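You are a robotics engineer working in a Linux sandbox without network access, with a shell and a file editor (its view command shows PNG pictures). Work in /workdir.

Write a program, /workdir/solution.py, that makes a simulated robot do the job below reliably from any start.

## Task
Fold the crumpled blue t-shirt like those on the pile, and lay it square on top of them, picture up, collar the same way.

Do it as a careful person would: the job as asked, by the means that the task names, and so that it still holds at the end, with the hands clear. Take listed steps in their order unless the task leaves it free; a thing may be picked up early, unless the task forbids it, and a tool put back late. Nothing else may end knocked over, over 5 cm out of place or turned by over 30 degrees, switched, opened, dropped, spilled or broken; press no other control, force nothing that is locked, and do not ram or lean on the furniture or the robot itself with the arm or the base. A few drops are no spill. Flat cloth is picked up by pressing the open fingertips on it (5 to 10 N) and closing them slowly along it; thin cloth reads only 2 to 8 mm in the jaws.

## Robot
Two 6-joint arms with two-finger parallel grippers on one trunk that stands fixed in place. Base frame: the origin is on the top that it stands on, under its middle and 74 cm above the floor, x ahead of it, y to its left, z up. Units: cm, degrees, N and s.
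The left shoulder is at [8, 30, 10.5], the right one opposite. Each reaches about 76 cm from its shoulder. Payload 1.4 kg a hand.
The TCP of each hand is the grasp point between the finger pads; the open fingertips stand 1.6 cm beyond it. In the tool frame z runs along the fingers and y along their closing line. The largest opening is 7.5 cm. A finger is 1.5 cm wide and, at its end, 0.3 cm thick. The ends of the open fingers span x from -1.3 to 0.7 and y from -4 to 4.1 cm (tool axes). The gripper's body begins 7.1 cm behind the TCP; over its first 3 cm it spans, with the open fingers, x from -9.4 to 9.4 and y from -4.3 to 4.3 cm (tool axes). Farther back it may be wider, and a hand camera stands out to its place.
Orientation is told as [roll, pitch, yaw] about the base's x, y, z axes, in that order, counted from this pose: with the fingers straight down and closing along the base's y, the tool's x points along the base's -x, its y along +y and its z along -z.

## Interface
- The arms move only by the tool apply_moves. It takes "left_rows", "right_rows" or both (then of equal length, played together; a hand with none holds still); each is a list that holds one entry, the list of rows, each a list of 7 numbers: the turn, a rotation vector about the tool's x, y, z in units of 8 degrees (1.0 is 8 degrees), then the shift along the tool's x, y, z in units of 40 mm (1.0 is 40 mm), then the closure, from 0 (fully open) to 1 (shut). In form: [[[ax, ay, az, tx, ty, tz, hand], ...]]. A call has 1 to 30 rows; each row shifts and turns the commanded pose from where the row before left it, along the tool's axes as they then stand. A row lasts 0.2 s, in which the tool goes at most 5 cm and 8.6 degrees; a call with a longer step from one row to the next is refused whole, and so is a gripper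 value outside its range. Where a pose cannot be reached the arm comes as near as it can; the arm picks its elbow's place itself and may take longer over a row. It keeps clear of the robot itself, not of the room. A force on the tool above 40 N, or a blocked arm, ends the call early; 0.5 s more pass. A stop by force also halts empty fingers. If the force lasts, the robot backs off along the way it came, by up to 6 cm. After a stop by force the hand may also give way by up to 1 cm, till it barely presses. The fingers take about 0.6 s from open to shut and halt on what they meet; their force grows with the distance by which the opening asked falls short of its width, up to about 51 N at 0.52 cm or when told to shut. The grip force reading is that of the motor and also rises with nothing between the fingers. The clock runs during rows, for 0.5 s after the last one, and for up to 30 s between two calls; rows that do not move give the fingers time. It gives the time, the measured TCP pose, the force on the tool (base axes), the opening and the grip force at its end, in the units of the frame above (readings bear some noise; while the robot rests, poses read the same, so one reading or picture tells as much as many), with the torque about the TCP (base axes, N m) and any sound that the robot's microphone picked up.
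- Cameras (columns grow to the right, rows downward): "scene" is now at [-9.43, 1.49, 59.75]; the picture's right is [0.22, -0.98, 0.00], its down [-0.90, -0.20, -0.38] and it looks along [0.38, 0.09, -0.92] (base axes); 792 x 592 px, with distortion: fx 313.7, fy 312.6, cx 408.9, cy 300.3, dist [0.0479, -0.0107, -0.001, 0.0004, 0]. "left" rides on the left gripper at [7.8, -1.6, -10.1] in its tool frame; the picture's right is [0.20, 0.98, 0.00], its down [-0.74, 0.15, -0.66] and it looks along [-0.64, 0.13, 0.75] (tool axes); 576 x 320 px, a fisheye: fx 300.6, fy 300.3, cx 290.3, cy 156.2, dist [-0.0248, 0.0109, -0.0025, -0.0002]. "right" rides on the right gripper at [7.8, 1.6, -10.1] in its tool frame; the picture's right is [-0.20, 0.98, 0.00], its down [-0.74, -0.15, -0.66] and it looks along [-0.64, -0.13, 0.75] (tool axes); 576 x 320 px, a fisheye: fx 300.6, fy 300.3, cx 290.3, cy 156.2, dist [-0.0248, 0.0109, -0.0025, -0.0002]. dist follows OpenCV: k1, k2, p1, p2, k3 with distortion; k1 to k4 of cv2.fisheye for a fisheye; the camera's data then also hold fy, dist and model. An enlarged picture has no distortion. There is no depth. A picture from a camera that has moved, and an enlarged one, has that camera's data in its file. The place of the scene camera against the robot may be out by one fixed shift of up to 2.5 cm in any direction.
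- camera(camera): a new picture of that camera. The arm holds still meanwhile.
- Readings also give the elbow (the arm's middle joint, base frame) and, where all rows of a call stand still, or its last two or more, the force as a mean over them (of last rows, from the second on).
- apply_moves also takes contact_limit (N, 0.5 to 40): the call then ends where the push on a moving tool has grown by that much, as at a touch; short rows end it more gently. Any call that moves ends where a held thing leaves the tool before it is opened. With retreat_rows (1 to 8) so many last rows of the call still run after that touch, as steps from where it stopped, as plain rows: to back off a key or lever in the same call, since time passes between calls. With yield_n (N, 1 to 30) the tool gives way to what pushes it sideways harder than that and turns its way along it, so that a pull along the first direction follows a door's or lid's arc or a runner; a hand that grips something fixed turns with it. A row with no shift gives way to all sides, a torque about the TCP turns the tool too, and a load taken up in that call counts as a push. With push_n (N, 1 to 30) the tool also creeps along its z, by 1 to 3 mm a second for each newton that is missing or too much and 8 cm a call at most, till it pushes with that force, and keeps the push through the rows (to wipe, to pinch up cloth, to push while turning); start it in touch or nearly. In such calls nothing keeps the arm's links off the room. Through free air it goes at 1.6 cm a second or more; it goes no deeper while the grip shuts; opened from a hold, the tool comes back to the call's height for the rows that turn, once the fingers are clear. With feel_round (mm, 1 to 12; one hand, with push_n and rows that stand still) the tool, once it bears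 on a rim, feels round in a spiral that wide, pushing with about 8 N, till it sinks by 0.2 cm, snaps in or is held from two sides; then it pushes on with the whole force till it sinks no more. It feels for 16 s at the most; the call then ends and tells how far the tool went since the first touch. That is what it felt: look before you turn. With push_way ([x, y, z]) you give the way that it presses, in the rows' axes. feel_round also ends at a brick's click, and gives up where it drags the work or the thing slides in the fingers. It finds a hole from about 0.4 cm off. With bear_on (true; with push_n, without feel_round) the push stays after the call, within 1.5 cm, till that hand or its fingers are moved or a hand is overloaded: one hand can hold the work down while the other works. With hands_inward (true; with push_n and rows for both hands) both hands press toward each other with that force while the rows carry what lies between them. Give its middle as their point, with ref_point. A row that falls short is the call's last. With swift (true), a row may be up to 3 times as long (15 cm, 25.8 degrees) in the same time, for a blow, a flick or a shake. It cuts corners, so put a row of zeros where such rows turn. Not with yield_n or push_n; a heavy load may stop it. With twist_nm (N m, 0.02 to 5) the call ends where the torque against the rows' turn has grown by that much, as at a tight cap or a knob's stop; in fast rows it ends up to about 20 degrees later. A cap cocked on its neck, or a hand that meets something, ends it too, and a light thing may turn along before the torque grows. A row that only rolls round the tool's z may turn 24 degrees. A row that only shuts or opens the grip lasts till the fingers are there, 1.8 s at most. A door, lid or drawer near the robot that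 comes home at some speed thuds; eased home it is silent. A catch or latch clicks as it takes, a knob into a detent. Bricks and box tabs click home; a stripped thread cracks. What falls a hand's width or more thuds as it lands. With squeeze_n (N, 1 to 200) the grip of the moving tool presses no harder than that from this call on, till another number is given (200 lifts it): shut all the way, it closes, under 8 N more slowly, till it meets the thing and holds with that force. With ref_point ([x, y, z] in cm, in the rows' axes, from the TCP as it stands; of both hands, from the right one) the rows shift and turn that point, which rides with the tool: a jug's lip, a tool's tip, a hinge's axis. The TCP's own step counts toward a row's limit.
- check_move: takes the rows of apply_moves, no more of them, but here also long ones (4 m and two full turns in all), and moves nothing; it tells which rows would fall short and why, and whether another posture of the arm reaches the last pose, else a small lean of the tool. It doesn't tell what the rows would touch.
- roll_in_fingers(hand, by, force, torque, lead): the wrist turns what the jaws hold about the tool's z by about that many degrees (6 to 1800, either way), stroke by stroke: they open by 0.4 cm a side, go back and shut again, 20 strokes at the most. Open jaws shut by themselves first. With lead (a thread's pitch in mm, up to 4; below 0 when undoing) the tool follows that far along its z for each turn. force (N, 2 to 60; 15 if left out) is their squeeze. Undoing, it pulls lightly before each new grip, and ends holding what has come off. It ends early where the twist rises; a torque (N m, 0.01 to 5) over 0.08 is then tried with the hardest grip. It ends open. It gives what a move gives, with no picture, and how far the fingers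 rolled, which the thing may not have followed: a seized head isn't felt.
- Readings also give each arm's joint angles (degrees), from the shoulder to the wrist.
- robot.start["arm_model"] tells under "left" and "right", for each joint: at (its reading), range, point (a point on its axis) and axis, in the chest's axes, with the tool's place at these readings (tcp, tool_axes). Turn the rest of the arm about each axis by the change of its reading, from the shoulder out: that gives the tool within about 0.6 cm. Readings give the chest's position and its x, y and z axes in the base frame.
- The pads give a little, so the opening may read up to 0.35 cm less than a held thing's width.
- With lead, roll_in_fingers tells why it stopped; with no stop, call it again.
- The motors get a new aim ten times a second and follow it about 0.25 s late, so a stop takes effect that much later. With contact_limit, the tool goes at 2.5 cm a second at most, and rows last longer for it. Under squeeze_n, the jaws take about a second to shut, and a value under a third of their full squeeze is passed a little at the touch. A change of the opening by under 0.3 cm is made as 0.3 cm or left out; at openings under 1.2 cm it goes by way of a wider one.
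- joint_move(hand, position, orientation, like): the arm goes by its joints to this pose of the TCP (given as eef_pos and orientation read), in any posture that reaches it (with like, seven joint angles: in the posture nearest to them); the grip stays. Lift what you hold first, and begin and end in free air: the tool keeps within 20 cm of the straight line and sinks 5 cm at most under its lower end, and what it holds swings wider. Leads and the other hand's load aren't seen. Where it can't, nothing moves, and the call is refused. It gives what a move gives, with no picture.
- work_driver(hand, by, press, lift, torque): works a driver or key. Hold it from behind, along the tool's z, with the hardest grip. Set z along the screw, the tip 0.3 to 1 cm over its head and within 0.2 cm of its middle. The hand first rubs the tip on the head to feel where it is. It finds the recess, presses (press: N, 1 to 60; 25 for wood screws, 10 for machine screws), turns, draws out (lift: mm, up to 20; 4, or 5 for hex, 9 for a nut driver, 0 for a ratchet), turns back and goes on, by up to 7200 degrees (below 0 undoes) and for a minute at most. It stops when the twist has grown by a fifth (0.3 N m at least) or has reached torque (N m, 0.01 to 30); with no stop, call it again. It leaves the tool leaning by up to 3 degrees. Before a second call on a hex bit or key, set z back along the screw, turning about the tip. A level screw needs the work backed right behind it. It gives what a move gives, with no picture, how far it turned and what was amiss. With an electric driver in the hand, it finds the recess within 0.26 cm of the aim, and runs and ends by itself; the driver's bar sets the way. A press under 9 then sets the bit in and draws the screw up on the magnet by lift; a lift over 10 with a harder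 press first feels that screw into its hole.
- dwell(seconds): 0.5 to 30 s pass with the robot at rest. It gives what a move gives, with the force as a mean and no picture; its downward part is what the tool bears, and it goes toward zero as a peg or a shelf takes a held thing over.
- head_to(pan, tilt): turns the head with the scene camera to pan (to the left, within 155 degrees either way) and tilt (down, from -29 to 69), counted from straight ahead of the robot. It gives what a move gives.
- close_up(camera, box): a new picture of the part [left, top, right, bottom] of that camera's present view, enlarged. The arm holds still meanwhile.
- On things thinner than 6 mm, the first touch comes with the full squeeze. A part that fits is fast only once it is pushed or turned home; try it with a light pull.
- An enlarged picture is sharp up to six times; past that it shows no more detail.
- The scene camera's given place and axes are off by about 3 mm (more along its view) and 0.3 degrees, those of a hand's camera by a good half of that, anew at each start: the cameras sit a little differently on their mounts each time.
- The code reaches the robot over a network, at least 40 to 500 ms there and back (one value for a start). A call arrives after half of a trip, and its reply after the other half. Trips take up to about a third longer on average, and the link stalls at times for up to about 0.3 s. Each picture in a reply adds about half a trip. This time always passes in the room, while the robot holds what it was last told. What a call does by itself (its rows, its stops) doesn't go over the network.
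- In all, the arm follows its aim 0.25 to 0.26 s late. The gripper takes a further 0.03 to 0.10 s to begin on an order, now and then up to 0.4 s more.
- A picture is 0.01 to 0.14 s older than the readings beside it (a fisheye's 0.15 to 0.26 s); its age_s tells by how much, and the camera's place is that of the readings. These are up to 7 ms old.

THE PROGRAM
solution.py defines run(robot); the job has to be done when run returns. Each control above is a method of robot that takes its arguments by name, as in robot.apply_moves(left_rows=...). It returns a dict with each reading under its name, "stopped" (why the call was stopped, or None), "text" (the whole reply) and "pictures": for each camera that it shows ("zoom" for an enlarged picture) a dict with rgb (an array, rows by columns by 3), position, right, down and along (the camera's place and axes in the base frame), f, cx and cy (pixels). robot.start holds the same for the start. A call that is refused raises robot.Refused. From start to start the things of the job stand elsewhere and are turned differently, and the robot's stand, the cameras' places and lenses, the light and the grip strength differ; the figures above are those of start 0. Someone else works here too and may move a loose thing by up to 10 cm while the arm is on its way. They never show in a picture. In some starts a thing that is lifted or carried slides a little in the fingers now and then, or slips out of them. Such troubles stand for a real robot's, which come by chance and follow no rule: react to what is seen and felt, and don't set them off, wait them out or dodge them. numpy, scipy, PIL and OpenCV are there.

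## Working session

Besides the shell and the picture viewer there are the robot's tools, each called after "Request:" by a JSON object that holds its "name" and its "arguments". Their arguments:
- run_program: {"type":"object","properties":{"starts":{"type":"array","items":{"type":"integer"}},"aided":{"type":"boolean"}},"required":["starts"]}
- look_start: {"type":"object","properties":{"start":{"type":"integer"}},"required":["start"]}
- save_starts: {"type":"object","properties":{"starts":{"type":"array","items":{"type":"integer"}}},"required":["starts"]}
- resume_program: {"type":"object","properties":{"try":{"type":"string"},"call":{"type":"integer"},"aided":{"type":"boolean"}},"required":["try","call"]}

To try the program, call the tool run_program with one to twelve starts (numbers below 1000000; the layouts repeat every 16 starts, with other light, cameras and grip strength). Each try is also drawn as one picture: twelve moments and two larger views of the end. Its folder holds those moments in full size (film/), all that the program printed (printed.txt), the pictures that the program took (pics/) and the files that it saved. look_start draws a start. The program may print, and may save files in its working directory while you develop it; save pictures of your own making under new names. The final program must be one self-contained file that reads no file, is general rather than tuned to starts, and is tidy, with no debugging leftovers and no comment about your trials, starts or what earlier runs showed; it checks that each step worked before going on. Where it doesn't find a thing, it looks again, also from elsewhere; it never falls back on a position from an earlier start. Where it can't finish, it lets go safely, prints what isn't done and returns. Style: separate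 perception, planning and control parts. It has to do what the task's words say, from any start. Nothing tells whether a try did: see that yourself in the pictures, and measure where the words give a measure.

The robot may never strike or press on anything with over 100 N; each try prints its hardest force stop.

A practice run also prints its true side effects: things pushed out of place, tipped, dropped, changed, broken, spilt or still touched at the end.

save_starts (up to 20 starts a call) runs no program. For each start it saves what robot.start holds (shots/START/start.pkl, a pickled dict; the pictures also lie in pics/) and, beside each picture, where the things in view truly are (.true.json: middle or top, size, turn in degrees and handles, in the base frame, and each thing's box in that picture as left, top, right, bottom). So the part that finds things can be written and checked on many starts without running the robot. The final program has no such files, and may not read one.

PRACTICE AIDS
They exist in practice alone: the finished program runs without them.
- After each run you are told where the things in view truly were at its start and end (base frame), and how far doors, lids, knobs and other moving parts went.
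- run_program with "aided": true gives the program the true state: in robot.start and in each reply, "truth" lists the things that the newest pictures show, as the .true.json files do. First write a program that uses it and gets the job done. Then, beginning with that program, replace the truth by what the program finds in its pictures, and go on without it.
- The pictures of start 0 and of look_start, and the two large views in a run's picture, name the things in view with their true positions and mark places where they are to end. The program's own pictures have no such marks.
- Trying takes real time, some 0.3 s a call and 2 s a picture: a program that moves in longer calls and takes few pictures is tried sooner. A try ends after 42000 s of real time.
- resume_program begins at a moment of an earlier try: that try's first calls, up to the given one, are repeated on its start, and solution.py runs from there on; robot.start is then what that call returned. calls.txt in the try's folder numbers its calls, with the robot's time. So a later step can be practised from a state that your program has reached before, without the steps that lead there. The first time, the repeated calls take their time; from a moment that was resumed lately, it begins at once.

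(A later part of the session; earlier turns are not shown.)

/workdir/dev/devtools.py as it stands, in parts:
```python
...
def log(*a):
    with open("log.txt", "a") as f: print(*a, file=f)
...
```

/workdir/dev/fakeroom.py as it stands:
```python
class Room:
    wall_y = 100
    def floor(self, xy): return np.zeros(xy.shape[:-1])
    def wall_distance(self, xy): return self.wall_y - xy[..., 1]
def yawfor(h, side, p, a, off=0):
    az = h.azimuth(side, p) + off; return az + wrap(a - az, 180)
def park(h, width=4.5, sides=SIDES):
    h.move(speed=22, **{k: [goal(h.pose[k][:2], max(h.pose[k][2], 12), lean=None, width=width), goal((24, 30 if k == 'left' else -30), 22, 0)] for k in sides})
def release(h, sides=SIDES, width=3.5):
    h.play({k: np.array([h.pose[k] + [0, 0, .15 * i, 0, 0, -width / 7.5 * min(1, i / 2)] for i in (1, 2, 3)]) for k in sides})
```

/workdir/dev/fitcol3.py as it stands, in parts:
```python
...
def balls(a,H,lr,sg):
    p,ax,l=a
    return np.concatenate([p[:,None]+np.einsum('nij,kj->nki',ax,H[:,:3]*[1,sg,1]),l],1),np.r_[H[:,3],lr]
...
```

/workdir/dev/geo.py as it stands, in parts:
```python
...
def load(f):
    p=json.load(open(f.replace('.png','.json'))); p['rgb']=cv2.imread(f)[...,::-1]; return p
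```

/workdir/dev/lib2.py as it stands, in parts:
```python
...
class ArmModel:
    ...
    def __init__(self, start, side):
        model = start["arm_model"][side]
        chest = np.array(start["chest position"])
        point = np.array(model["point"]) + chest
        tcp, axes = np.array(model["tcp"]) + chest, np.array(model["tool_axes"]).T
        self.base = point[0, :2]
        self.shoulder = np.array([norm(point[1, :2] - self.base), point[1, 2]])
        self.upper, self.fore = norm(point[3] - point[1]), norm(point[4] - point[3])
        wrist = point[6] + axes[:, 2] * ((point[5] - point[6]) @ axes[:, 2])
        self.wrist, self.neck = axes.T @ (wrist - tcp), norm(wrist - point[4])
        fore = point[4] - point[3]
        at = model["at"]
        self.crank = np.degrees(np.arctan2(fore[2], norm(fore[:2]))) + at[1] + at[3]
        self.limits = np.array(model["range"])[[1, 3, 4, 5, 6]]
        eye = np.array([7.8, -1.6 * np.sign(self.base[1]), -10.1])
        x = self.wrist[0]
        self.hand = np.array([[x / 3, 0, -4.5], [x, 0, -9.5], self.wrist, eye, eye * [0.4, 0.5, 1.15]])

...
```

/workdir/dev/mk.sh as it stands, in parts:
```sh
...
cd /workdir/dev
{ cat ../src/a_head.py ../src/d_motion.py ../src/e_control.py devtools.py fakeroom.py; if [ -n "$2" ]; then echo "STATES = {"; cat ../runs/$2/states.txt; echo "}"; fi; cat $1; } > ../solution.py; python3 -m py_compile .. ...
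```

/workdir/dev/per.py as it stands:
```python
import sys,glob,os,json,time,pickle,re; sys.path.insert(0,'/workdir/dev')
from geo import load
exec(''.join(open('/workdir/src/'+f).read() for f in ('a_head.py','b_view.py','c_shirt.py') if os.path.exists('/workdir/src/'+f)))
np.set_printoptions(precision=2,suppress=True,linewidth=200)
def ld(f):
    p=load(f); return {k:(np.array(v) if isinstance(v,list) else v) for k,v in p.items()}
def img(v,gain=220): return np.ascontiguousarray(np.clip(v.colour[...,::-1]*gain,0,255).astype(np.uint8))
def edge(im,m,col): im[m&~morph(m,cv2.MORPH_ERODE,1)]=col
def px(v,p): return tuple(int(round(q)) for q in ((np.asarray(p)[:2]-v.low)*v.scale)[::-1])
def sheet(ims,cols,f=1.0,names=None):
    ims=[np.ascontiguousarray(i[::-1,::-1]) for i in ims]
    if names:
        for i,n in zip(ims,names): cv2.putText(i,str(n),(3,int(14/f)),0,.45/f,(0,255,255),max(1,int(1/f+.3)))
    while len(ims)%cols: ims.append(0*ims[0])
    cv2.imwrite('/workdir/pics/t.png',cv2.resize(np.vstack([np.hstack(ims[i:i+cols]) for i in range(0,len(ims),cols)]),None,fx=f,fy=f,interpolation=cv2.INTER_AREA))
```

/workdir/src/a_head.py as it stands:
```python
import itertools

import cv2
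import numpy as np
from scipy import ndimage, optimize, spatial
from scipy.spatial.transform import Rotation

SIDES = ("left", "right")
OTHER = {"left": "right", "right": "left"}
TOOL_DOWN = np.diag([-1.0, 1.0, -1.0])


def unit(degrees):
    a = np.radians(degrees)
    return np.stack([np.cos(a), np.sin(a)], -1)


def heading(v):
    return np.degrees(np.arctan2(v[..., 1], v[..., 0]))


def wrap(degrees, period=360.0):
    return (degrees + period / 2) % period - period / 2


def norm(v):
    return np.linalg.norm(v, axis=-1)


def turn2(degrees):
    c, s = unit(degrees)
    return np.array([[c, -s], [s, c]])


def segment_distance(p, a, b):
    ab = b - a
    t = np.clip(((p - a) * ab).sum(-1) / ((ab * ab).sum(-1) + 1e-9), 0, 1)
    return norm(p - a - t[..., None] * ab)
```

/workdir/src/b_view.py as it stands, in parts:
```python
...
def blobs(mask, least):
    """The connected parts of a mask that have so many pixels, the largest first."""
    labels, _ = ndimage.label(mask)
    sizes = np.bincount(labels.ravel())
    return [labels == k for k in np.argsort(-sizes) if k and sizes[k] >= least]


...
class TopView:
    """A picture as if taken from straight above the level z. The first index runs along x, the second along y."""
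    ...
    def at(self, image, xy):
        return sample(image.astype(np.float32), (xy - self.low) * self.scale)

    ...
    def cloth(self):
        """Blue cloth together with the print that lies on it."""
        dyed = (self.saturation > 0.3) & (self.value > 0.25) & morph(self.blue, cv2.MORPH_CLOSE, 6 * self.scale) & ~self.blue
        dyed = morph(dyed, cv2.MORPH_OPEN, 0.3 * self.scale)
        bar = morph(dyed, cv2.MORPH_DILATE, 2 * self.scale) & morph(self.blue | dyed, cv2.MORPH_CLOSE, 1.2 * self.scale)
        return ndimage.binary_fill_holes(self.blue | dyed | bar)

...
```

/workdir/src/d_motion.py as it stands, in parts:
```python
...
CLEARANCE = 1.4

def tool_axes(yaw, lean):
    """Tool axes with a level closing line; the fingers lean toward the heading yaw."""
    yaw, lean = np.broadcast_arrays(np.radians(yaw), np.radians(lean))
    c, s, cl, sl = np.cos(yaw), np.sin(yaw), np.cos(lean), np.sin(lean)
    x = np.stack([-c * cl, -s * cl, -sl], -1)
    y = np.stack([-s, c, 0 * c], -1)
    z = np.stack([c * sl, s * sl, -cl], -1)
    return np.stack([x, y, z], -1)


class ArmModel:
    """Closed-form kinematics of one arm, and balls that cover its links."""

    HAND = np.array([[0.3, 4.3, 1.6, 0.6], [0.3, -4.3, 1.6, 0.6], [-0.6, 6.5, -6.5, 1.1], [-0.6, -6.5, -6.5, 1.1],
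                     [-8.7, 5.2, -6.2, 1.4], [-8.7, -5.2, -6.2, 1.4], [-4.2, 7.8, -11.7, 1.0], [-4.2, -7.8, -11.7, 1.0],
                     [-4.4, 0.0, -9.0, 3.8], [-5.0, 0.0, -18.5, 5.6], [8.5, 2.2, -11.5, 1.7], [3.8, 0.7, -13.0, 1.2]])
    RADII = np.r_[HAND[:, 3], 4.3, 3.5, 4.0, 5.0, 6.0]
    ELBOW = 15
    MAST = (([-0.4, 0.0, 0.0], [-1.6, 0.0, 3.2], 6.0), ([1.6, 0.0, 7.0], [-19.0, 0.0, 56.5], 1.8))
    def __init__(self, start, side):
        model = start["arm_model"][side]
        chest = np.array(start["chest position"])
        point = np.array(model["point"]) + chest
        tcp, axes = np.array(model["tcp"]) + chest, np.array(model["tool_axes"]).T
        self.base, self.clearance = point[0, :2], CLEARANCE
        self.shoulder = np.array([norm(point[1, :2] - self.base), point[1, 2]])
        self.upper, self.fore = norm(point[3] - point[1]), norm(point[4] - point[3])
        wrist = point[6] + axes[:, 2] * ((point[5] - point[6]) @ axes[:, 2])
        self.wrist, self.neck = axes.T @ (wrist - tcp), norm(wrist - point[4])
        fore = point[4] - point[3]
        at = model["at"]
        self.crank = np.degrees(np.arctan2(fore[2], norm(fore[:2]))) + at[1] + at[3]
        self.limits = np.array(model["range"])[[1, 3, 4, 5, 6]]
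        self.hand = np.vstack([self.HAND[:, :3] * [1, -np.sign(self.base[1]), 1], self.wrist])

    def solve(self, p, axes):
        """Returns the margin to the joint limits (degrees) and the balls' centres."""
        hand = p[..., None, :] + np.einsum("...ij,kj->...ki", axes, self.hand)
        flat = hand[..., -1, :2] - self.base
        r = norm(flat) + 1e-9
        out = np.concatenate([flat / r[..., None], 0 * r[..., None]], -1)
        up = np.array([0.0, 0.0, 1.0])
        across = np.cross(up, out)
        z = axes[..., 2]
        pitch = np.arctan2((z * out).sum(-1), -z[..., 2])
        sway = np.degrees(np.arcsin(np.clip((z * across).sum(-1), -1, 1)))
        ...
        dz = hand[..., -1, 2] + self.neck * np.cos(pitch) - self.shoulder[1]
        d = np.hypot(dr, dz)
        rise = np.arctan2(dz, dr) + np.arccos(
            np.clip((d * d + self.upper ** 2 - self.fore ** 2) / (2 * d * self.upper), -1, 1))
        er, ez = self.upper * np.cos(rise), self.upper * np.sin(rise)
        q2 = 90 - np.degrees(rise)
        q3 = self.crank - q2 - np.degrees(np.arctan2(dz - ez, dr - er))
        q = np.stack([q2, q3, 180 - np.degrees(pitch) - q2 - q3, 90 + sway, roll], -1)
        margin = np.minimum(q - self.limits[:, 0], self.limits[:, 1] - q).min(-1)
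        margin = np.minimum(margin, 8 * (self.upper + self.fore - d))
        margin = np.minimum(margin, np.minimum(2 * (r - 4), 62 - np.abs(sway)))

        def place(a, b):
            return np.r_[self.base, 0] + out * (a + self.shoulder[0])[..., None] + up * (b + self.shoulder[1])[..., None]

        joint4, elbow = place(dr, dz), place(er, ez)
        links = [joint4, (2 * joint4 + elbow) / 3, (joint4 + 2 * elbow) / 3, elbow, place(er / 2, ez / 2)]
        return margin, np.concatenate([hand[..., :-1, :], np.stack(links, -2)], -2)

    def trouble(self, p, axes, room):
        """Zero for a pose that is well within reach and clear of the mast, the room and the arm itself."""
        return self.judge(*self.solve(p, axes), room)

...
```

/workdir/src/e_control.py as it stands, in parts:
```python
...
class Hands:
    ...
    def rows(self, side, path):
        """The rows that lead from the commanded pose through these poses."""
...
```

View /workdir/pics/t.png

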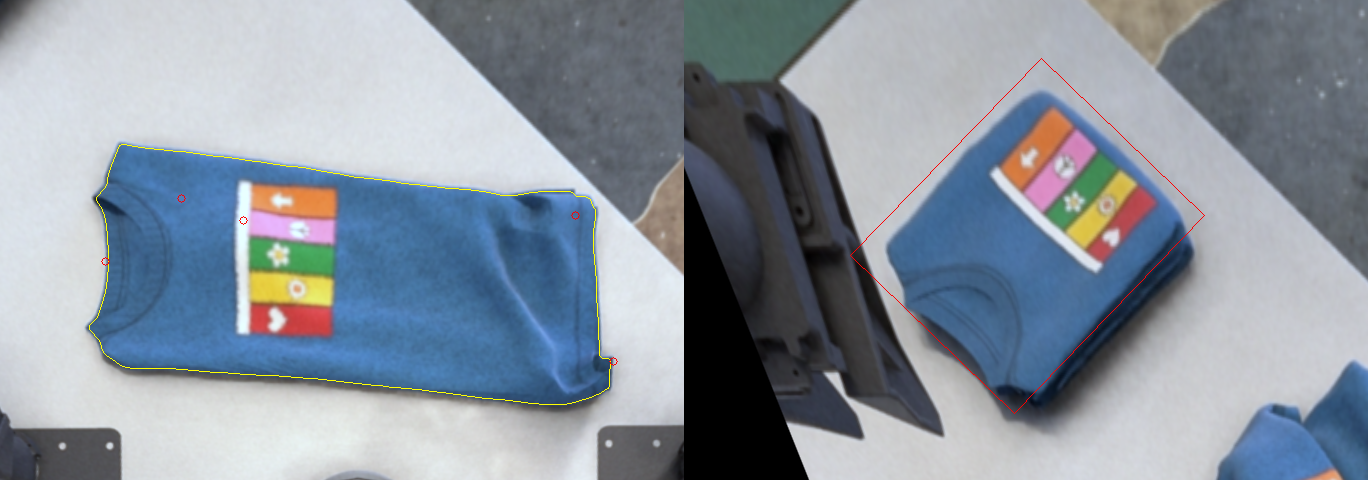

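```bash
cd /workdir; cp -r src src_old; python3 - <<'E'
s=open('src/d_motion.py').read()
a=s.index("def tool_axes"); b=s.index("class ArmModel")
s=s[:a]+'''def tool_axes(attitude):
    """Tool axes for (yaw, lean, tilt): the fingers lean toward the heading yaw, and tilt to its left."""
    (c, cl, ct), (s, sl, st) = (f(np.radians(np.moveaxis(attitude, -1, 0))) for f in (np.cos, np.sin))
    ahead, y, up = np.stack([c, s, 0 * c], -1), np.stack([-s * ct, c * ct, st], -1), np.stack([s * st, -c * st, ct], -1)
    cl, sl = cl[..., None], sl[..., None]
    return np.stack([-ahead * cl - up * sl, y, ahead * sl - up * cl], -1)


def shortfall(values, least):
    return np.maximum(0, least - values) ** 2


'''+s[b:]
s=s.replace('''    def solve(self, p, axes):
        """Returns the margin to the joint limits (degrees) and the balls' centres."""
''','''    def solve(self, pose):
        """Returns the margins to the joints' limits (degrees) and the balls' centres."""
        p, axes = pose[..., :3], tool_axes(pose[..., 3:6])
''')
s=s.replace('''        margin = np.minimum(q - self.limits[:, 0], self.limits[:, 1] - q).min(-1)
        margin = np.minimum(margin, 8 * (self.upper + self.fore - d))
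        margin = np.minimum(margin, np.minimum(2 * (r - 4), 62 - np.abs(sway)))
''','''        reach = np.stack([8 * (self.upper + self.fore - d), 2 * (r - 4), 62 - np.abs(sway)], -1)
        margins = np.concatenate([q - self.limits[:, 0], self.limits[:, 1] - q, reach], -1)
''')
s=s.replace("        return margin, np.concatenate([hand","        return margins, np.concatenate([hand")
s=s.replace("self.base, self.clearance = point[0, :2], CLEARANCE","self.base = point[0, :2]")
a=s.index("    def trouble(self")
s=s[:a]+'''    def trouble(self, margins, balls, room, clearance):
        """Zero for a pose that is well within reach and clear of the mast, the room and the arm itself."""
        hand, radii = balls[..., :len(self.HAND), :], self.HAND[:, 3]
        foot, up = np.r_[self.base, 0.0], np.array([0.0, 0.0, 1.0])
        gaps = [segment_distance(balls, np.array(a), np.array(b)) - r - self.RADII for a, b, r in self.MAST]
        gaps += [segment_distance(hand, f, f + 8 * up) - 4.2 - radii for f in (foot, foot * [1, -1, 1])]
        gaps += [segment_distance(hand, foot + self.shoulder[1] * up, balls[..., self.ELBOW, None, :]) - 6.0 - radii,
                 hand[..., 2:, 2] - room.floor(hand[..., 2:, :2]) - radii[2:] + 0.7,
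                 room.wall_distance(balls[..., :2]) - self.RADII]
        return shortfall(margins / 3, 1.5).sum(-1) + shortfall(np.concatenate(gaps, -1), clearance).sum(-1)


class MotionPlanner:
    """Turns way points into rows. A pose is x, y, z, yaw, lean, tilt and grip; the attitude gives way to trouble."""

    SPACING = np.array([3.0, 3.0, 3.0, 12.0, 12.0, 12.0, 1.0])
    SLACK = np.array([14.0, 20.0, 20.0])

    def __init__(self, start, room):
        self.models, self.room = {side: ArmModel(start, side) for side in SIDES}, room

    def trouble(self, poses, clearance=CLEARANCE):
        """The trouble of poses of one hand or of both, given by side."""
        solved = {side: self.models[side].solve(pose) for side, pose in poses.items()}
        total = sum(self.models[side].trouble(*solved[side], self.room, clearance) for side in poses)
        if len(poses) == 2:
            left, right = (solved[side][1] for side in SIDES)
            square = (left ** 2).sum(-1)[..., :, None] + (right ** 2).sum(-1)[..., None, :] - 2 * left @ right.swapaxes(-1, -2)
            gaps = np.sqrt(np.maximum(square, 0)) - ArmModel.RADII[:, None] - ArmModel.RADII
            total = total + shortfall(gaps, clearance + 1.2).sum((-1, -2))
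        return total

    def knots(self, poses, ways):
        """Both hands' wished poses at close steps, as an array of step, side and pose."""
        count = len(next(iter(ways.values())))
        table = [[poses[side] for side in SIDES]]
        for k in range(count):
            table.append([[old if side not in ways or ways[side][k][i] is None else ways[side][k][i] for i, old in enumerate(pose)]
                          for side, pose in zip(SIDES, table[-1])])
        table = np.array(table, float)
        counts = np.ceil(norm(np.diff(table, axis=0) / self.SPACING).max(1) + 1e-6).astype(int)
        return np.concatenate([table[:1]] + [np.linspace(a, b, n + 1)[1:] for a, b, n in zip(table, table[1:], counts)])

    def relax(self, wished, moving, clearance):
        """Bends the attitudes of the moving hands as little as will avoid trouble. Returns the poses and their cost."""
        low = wished[1:, moving, 2] - self.room.floor(wished[1:, moving, :2]) < 4.5
        weight = np.ones(low.shape + (3,)) / self.SLACK ** 2
        weight[..., 2] *= 1 + 60 * low
        weight[-1] *= 6
        probes = np.vstack([np.zeros(3 * len(moving)), 0.05 * np.eye(3 * len(moving))]).reshape(-1, 1, len(moving), 3)

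        def cost(flat):
            bend = flat.reshape(weight.shape)
            poses = np.repeat(wished[None, 1:], len(probes), 0)
            poses[:, :, moving, 3:6] += bend + probes
            trouble = 60 * self.trouble({side: poses[:, :, k] for k, side in enumerate(SIDES)}, clearance)
            jerk = np.diff(bend, axis=0, prepend=0)
            slope = (trouble[1:] - trouble[0]).T.reshape(bend.shape) / 0.05 + 2 * weight * bend - 0.04 * np.diff(jerk, axis=0, append=0)
            return trouble[0].sum() + (weight * bend ** 2).sum() + 0.02 * (jerk ** 2).sum(), slope.ravel()

        outward = np.radians(heading(wished[1:, moving, :2] - [self.models[SIDES[k]].base for k in moving]) - wished[1:, moving, 3])
        guesses = [0 * weight, np.stack([0 * outward, 45 * np.cos(outward), 45 * np.sin(outward)], -1) - wished[1:, moving, 3:6] * [0, 1, 1]]
        best = None
        for guess in guesses:
            if best is None or best.fun > 8 * len(wished):
                result = optimize.minimize(cost, guess.ravel(), jac=True, method="L-BFGS-B", options={"maxiter": 120, "ftol": 1e-5})
                best = result if best is None or result.fun < best.fun else best
        poses = wished.copy()
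        poses[1:, moving, 3:6] += best.x.reshape(weight.shape)
        return poses, best.fun

    def plan(self, poses, ways, speed, clearance=CLEARANCE):
        """One pose per row for each hand that has way points (in which None keeps a value)."""
        moving = [k for k, side in enumerate(SIDES) if side in ways]
        path, _ = self.relax(self.knots(poses, ways), moving, clearance)
        axes = tool_axes(path[..., 3:6])
        turns = np.degrees(np.arccos(np.clip(((axes[1:] * axes[:-1]).sum((-1, -2)) - 1) / 2, -1, 1)))
        steps = np.abs(np.diff(path, axis=0))
        clock = np.r_[0, np.cumsum(np.max([norm(steps[..., :3]) / (0.2 * speed), turns / 7.8, steps[..., 6] / 0.3], (0, 2)) + 1e-6)]
        count = int(np.ceil(clock[-1]))
        pace = np.r_[0.3, 0.7, np.ones(count - 2), 0.7, 0.3] if count > 2 else np.ones(count)
        times = np.cumsum(pace) / pace.sum() * clock[-1]
        return {SIDES[k]: np.stack([np.interp(times, clock, column) for column in path[:, k].T], 1) for k in moving}
'''
open('src/d_motion.py','w').write(s)
E
cat > /tmp/f.py <<'E'
import pickle,time
exec(open('/workdir/src/a_head.py').read()+open('/workdir/src/d_motion.py').read()+open('/workdir/dev/fakeroom.py').read())
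np.set_printoptions(precision=0,suppress=True,linewidth=200)
st=pickle.load(open('/workdir/shots/8/start.pkl','rb'))
P=MotionPlanner(st,Room())
U=unit(45);V=unit(135)
def run(name,pts,half,lr,ll,flipl=0):
    W={'right':[(*(p-half*unit(a)),z,a,lr,0,1) for p,z,a in pts],'left':[(*(p+half*unit(a)),z,a+flipl,ll,0,1) for p,z,a in pts]}
    poses={k:np.array(W[k][0]) for k in W}; t=time.time()
    w=P.knots(poses,{k:W[k][1:] for k in W}); q,c=P.relax(w,[0,1],CLEARANCE)
    tr=P.trouble({'left':q[:,0],'right':q[:,1]})
    print(name,'cost',round(c),'t',round(time.time()-t,1),'maxtr',tr.max().round(2))
    for i in list(range(1,len(q),4))+[-1]: print('   L',q[i,0,:6],'R',q[i,1,:6],tr[i].round(2))
for n,c in (('B',(46.2,25.2)),('C',(53.3,32.3))):
    c=np.array(c); m=22.5*U-13.5*V
    run(n,[(m,2,45),(m,24,45),(c+11*V,27,46),(c-9*V,7,46)],7.6,45,-15)
E
python3 /tmp/f.py
```

```text
B cost 70 t 1.2 maxtr 0.0
   L [ 31.  12.   5.  45. -15.  -0.] R [20.  1.  5. 45. 45.  0.] 0.0
   L [ 31.  12.  16.  46. -14.  -6.] R [20.  1. 16. 45. 45.  0.] 0.0
   L [ 32.  14.  24.  49.  -9. -21.] R [21.  4. 24. 45. 45.  0.] 0.0
   L [ 37.  25.  26.  50.  -1. -26.] R [27. 14. 26. 46. 48.  0.] 0.0
   L [ 42.  36.  27.  52.   8. -29.] R [32. 25. 27. 48. 62.  4.] 0.0
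   L [ 48.  34.  21.  52.   7. -21.] R [37. 23. 21. 47. 57.  2.] 0.0
   L [ 54.  29.  13.  53.   4. -21.] R [43. 18. 13. 46. 48. -1.] 0.0
   L [ 58.  24.   7.  49.  -4. -21.] R [47. 13.  7. 46. 46. -1.] 0.0
C cost 182 t 0.7 maxtr 0.0
   L [ 31.  12.   5.  45. -15.  -0.] R [20.  1.  5. 45. 45.  0.] 0.0
   L [ 31.  12.  16.  46. -14.  -7.] R [20.  1. 16. 45. 45.  0.] 0.0
   L [ 32.  14.  24.  50.  -9. -21.] R [22.  3. 24. 45. 45.  0.] 0.0
   L [ 38.  24.  25.  51.  -2. -25.] R [27. 13. 25. 46. 46.  0.] 0.0
   L [ 44.  33.  26.  53.   6. -27.] R [33. 23. 26. 47. 59.  3.] 0.0
   L [ 49.  43.  27.  54.  21. -26.] R [39. 32. 27. 51. 83.  6.] 0.0
   L [ 55.  41.  21.  56.  26. -31.] R [44. 30. 21. 49. 78.  4.] 0.0
   L [ 61.  36.  13.  57.  22. -34.] R [50. 25. 13. 47. 66.  2.] 0.0
   L [ 65.  31.   7.  52.   9. -32.] R [54. 20.  7. 46. 59.  0.] 0.0
```

```bash
cd /workdir; cat > src/c_shirt.py <<'E'
# ======================================================================
# Perception: the shirt
# ======================================================================

class Outline:
    """The closed edge of a patch of cloth, counter-clockwise in even steps, with its corners and stitched stretches."""

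    STEP = 0.25

    def __init__(self, view, cloth):
        contour = max(cv2.findContours(cloth.astype(np.uint8), cv2.RETR_EXTERNAL, cv2.CHAIN_APPROX_NONE)[0], key=len)
        raw = ndimage.gaussian_filter1d(view.low + contour[:, 0, ::-1] / view.scale, 1.5, axis=0, mode="wrap")
        if cv2.contourArea(raw.astype(np.float32), oriented=True) < 0:
            raw = raw[::-1]
        length = np.r_[0, np.cumsum(norm(np.diff(raw, axis=0)))]
        self.points = np.stack([np.interp(np.arange(0, length[-1], self.STEP), length, column) for column in raw.T], 1)
        self.inward = unit(heading(self.ahead(0.75) - self.ahead(-0.75)) + 90)
        self.stitch = self.stitching(view)

    def ahead(self, distance):
        return np.roll(self.points, -round(distance / self.STEP), 0)

    def bend(self, reach):
        """By how many degrees the edge turns at each point, between the points so far before and after it."""
        return wrap(heading(self.ahead(reach) - self.points) - heading(self.points - self.ahead(-reach)))

    def stitching(self, view):
        """How much darker a thin line is, that runs beside the edge as the seam of a hem does."""
        depths = np.arange(0.5, 2.5, 0.1)
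        shade = np.log(view.at(view.colour[..., 1:].mean(-1), self.points[:, None] + depths[:, None] * self.inward[:, None]) + 0.02)
        shade = ndimage.gaussian_filter(shade, (2.0, 0.7), mode=("wrap", "nearest"))
        line = np.minimum(shade[:, :-8], shade[:, 8:]) - shade[:, 4:-4]
        return ndimage.gaussian_filter1d(np.clip(line.max(1), 0, 0.12), 4, mode="wrap")
E
cat > /tmp/p3.py <<'E'
exec(open('/workdir/dev/per.py').read())
S=json.load(open('/workdir/dev/shifts.json'))
ims=[];names=[]
def one(f,n,low,high):
    p0=ld(f'/workdir/runs/025_start{n}/pics/005_zoom.png'); w=TopView(p0,(0,-44),(90,52),5).white
    p=ld(f); p['position']=p['position']+S[str(n)]
    v=TopView(p,low,high,10,w,z=0.4); c=blobs(v.cloth(),1000)[0]; o=Outline(v,c); im=img(v,330)
    for q,nn,s in zip(o.points,o.inward,o.stitch): cv2.line(im,px(v,q),px(v,q-nn*s*30),(0,0,255) if s>.03 else (0,200,0),1)
    ims.append(im); names.append(f[-26:])
for n in (0,4,9,13):
    c=json.load(open(f'/workdir/shots/{n}/pics/000_scene.true.json'))['things'][0]['centre']
    one(f'/workdir/runs/025_start{n}/pics/006_zoom.png',n,(c[0]-22,c[1]-25),(c[0]+23,c[1]+25))
for n in (1,3,5,10):
    one(sorted(glob.glob(f'/workdir/runs/005_start{n}/pics/*zoom.png'))[-1],n,(8,-25),(53,25))
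for n in (1,3,9):
    one(sorted(glob.glob(f'/workdir/runs/005_start{n}/pics/*zoom.png'))[0],n,(3,-25),(48,25))
one(sorted(glob.glob(f'/workdir/runs/010_start8/pics/*zoom.png'))[-1],8,(3,-25),(48,25))
h=min(i.shape[0] for i in ims);w=min(i.shape[1] for i in ims)
sheet([i[:h,:w] for i in ims],4,.9,names)
E
python3 /tmp/p3.py
```

```text
(no output)
```

View /workdir/pics/t.png

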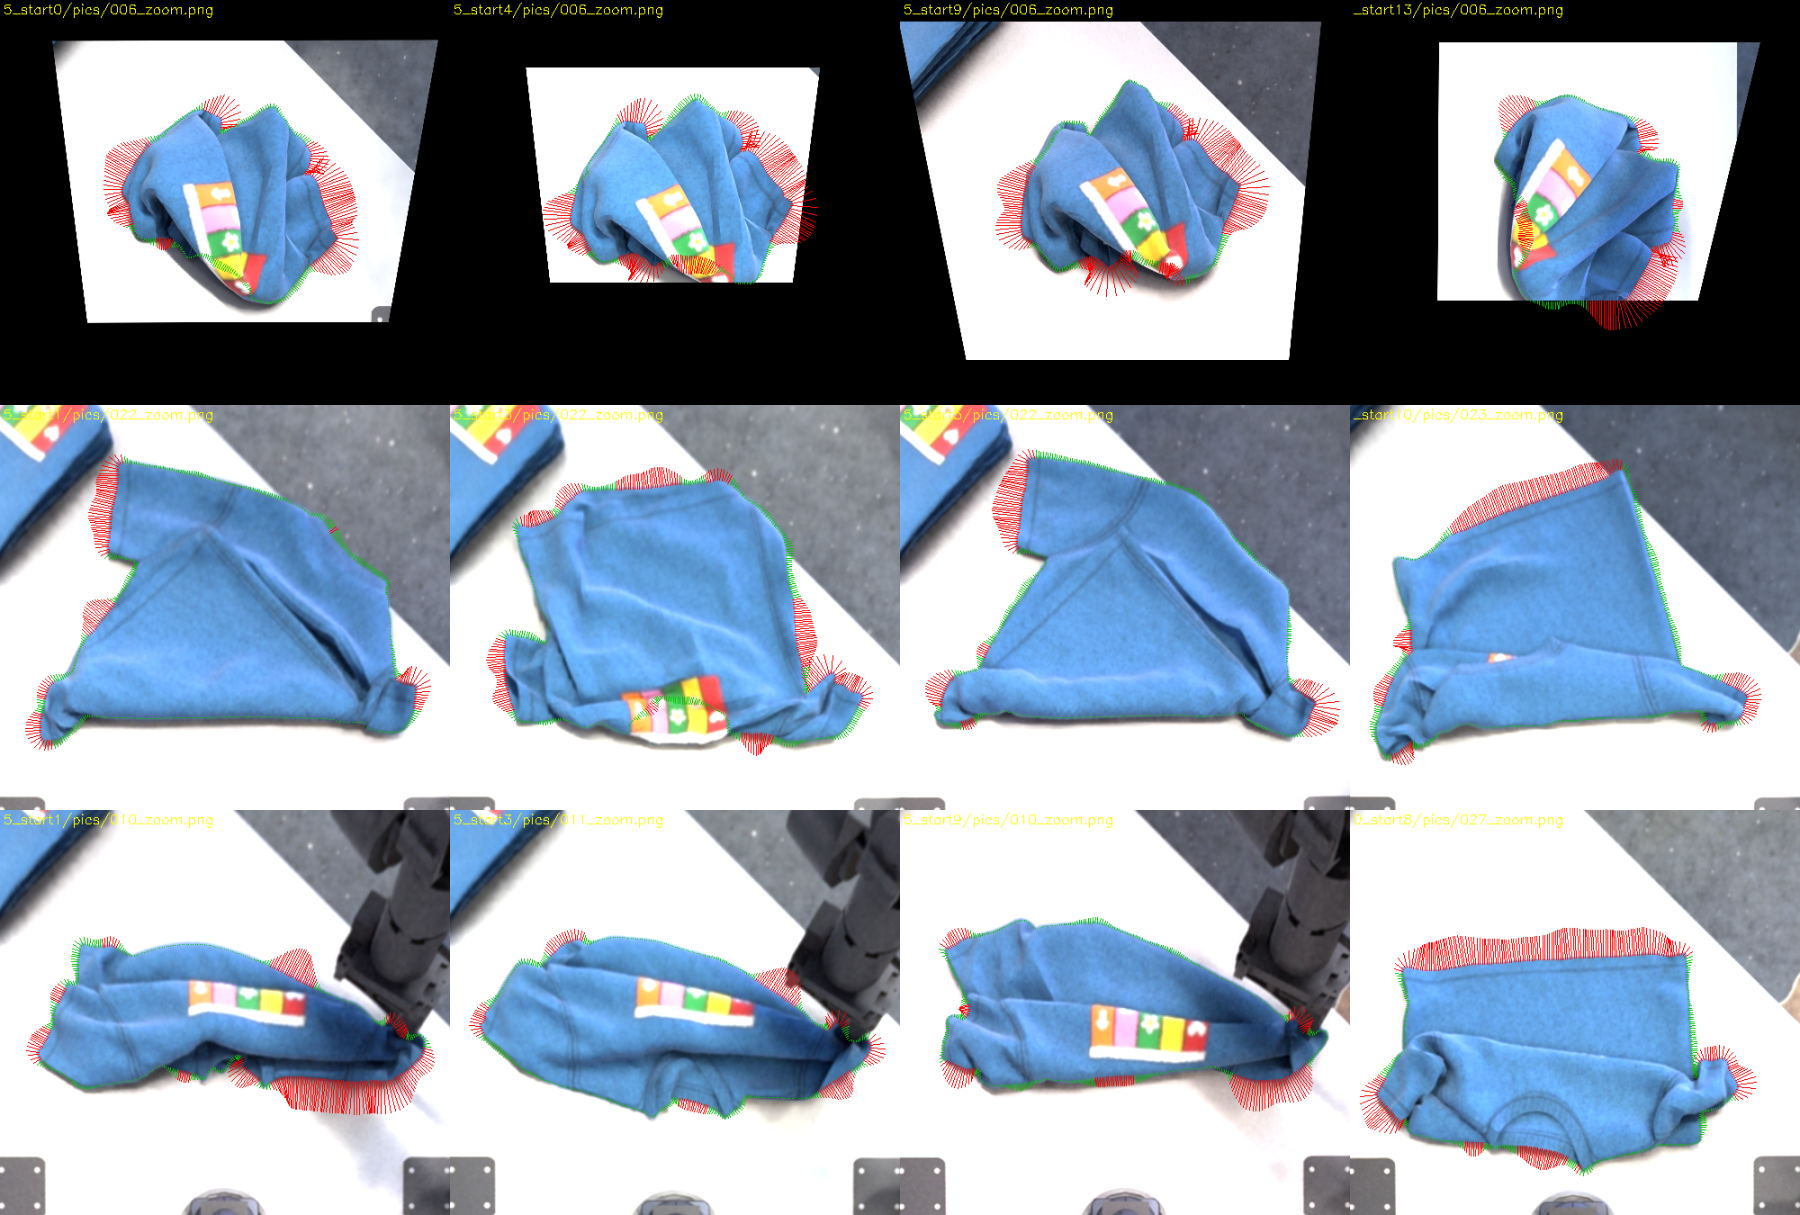

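```bash
cd /workdir; cat > /tmp/f.py <<'E'
import pickle,time
exec(open('/workdir/src/a_head.py').read()+open('/workdir/src/d_motion.py').read()+open('/workdir/dev/fakeroom.py').read())
np.set_printoptions(precision=0,suppress=True,linewidth=200)
st=pickle.load(open('/workdir/shots/8/start.pkl','rb'))
P=MotionPlanner(st,Room())
def solve(W,show=False):
    poses={k:np.array(W[k][0],float) for k in W}
    w=P.knots(poses,{k:W[k][0:] for k in W}); w[0,:,2]+=.01
    w=np.concatenate([w[:1]]*4+[w]); q,c=P.relax(w,[0,1],CLEARANCE)
    tr=P.trouble({'left':q[:,0],'right':q[:,1]})[5:]
    if show:
        for i in list(range(5,len(q),3))+[-1]: print('   L',q[i,0,:6],'R',q[i,1,:6])
    return c,tr.max(),np.abs(q-w)[5:,:,3:6].max(0).ravel()
for th in (90,105,120,128,135):
    up=unit(th); a=unit(th-90)
    for d in (11,13,15,18):
        for over in (1.5,):
            # near edge at distance d from mast; far hem corner 'over' beyond edge
            c=d*a+18.5*a; b=(48.5+over*1.414-(c[0]-c[1]))/(up[0]-up[1]); H=d*a+b*up
            P0=H+1.8*up; P1=H+39.5*up
            path=[(9,35),(12.5,26),(19,19.5),(10,10.5),(0,2.5)]
            W={'right':[(*(P0+s*a),z,th,0,0,1) for s,z in path],'left':[(*(P1+s*a),z,th-180,0,0,1) for s,z in path]}
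            c,t,dev=solve(W); top=H+41*up+18.5*a
            m=H+19.6*up
            W={'right':[(*(m+2*a),z,th-90,45,0,1) for z in (2,2.1)],'left':[(*(m+16.5*a),z,th-90,-12,0,1) for z in (2,2.1)]}
            c2,t2,dev2=solve(W)
            print(th,d,'P0',P0,'P1',P1,'far top u',round(top@unit(45)),'cost',round(c),round(t,1),dev,'| mid',round(c2),dev2)
E
python3 /tmp/f.py
```

```text
90 11 P0 [ 11. -19.] P1 [11. 18.] far top u 35 cost 293 0.1 [31. 32. 37. 32. 29. 42.] | mid 58 [ 0.  1.  0. 19. 25.  0.]
90 13 P0 [ 13. -17.] P1 [13. 20.] far top u 38 cost 219 0.0 [22. 29. 39. 12. 31. 35.] | mid 29 [ 0.  0.  0.  8. 23.  0.]
90 15 P0 [ 15. -15.] P1 [15. 22.] far top u 41 cost 178 0.0 [10. 25. 40.  1. 27. 34.] | mid 9 [ 0.  0.  0. 10.  5.  0.]
90 18 P0 [ 18. -12.] P1 [18. 25.] far top u 45 cost 151 0.0 [ 3. 13. 42.  1. 19. 37.] | mid 0 [0. 0. 0. 0. 0. 0.]
105 11 P0 [ 16. -19.] P1 [ 7. 18.] far top u 34 cost 1541 4.0 [26. 52. 17.  2. 14. 40.] | mid 45 [ 0.  3.  0. 24.  5.  0.]
105 13 P0 [ 18. -17.] P1 [ 8. 19.] far top u 36 cost 1475 3.7 [34. 51. 22.  1. 11. 40.] | mid 44 [ 0.  7.  0. 16. 23.  0.]
105 15 P0 [ 20. -16.] P1 [10. 21.] far top u 39 cost 1153 2.4 [41. 51. 21.  2. 10. 38.] | mid 30 [ 0.  0.  0. 11. 21.  0.]
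105 18 P0 [ 22. -13.] P1 [12. 23.] far top u 42 cost 577 0.4 [43. 48. 23.  1.  8. 38.] | mid 6 [ 0.  0.  0.  3. 11.  0.]
120 11 P0 [ 23. -18.] P1 [ 4. 14.] far top u 32 cost 3395 8.9 [10. 52.  7.  1.  0. 38.] | mid 1 [0. 0. 0. 4. 1. 0.]
120 13 P0 [ 25. -17.] P1 [ 6. 16.] far top u 34 cost 4136 11.0 [16. 52. 13.  3.  1. 39.] | mid 2 [0. 0. 0. 5. 2. 0.]
120 15 P0 [ 26. -15.] P1 [ 7. 17.] far top u 36 cost 4186 11.3 [23. 52. 17.  2.  1. 37.] | mid 1 [0. 0. 0. 4. 3. 0.]
120 18 P0 [ 28. -13.] P1 [ 9. 20.] far top u 39 cost 3087 8.4 [32. 52. 20.  2.  1. 37.] | mid 0 [0. 0. 0. 0. 0. 0.]
128 11 P0 [ 28. -17.] P1 [ 4. 12.] far top u 30 cost 2390 6.0 [13. 52.  5.  1.  3. 36.] | mid 0 [0. 0. 0. 0. 0. 0.]
128 13 P0 [ 29. -16.] P1 [ 6. 14.] far top u 32 cost 3335 8.6 [11. 52. 10.  1.  6. 36.] | mid 0 [0. 0. 0. 0. 0. 0.]
128 15 P0 [ 30. -15.] P1 [ 7. 15.] far top u 34 cost 3781 10.0 [12. 52.  9.  0.  1. 37.] | mid 0 [0. 0. 0. 0. 0. 0.]
128 18 P0 [ 33. -12.] P1 [ 9. 17.] far top u 37 cost 3303 9.0 [21. 52. 12.  3.  5. 39.] | mid 0 [0. 0. 0. 0. 0. 0.]
135 11 P0 [ 32. -16.] P1 [ 5. 10.] far top u 30 cost 1075 2.5 [21. 51.  3.  3.  9. 35.] | mid 0 [0. 0. 0. 0. 0. 0.]
135 13 P0 [ 33. -15.] P1 [ 7. 12.] far top u 32 cost 1760 4.4 [14. 52.  5.  1.  5. 37.] | mid 0 [0. 0. 0. 0. 0. 0.]
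135 15 P0 [ 35. -13.] P1 [ 8. 13.] far top u 34 cost 2210 5.7 [ 7. 52.  7.  1.  8. 37.] | mid 0 [0. 0. 0. 0. 0. 0.]
135 18 P0 [ 37. -11.] P1 [10. 15.] far top u 36 cost 2130 5.7 [10. 52.  8.  1.  5. 39.] | mid 0 [0. 0. 0. 0. 0. 0.]
```

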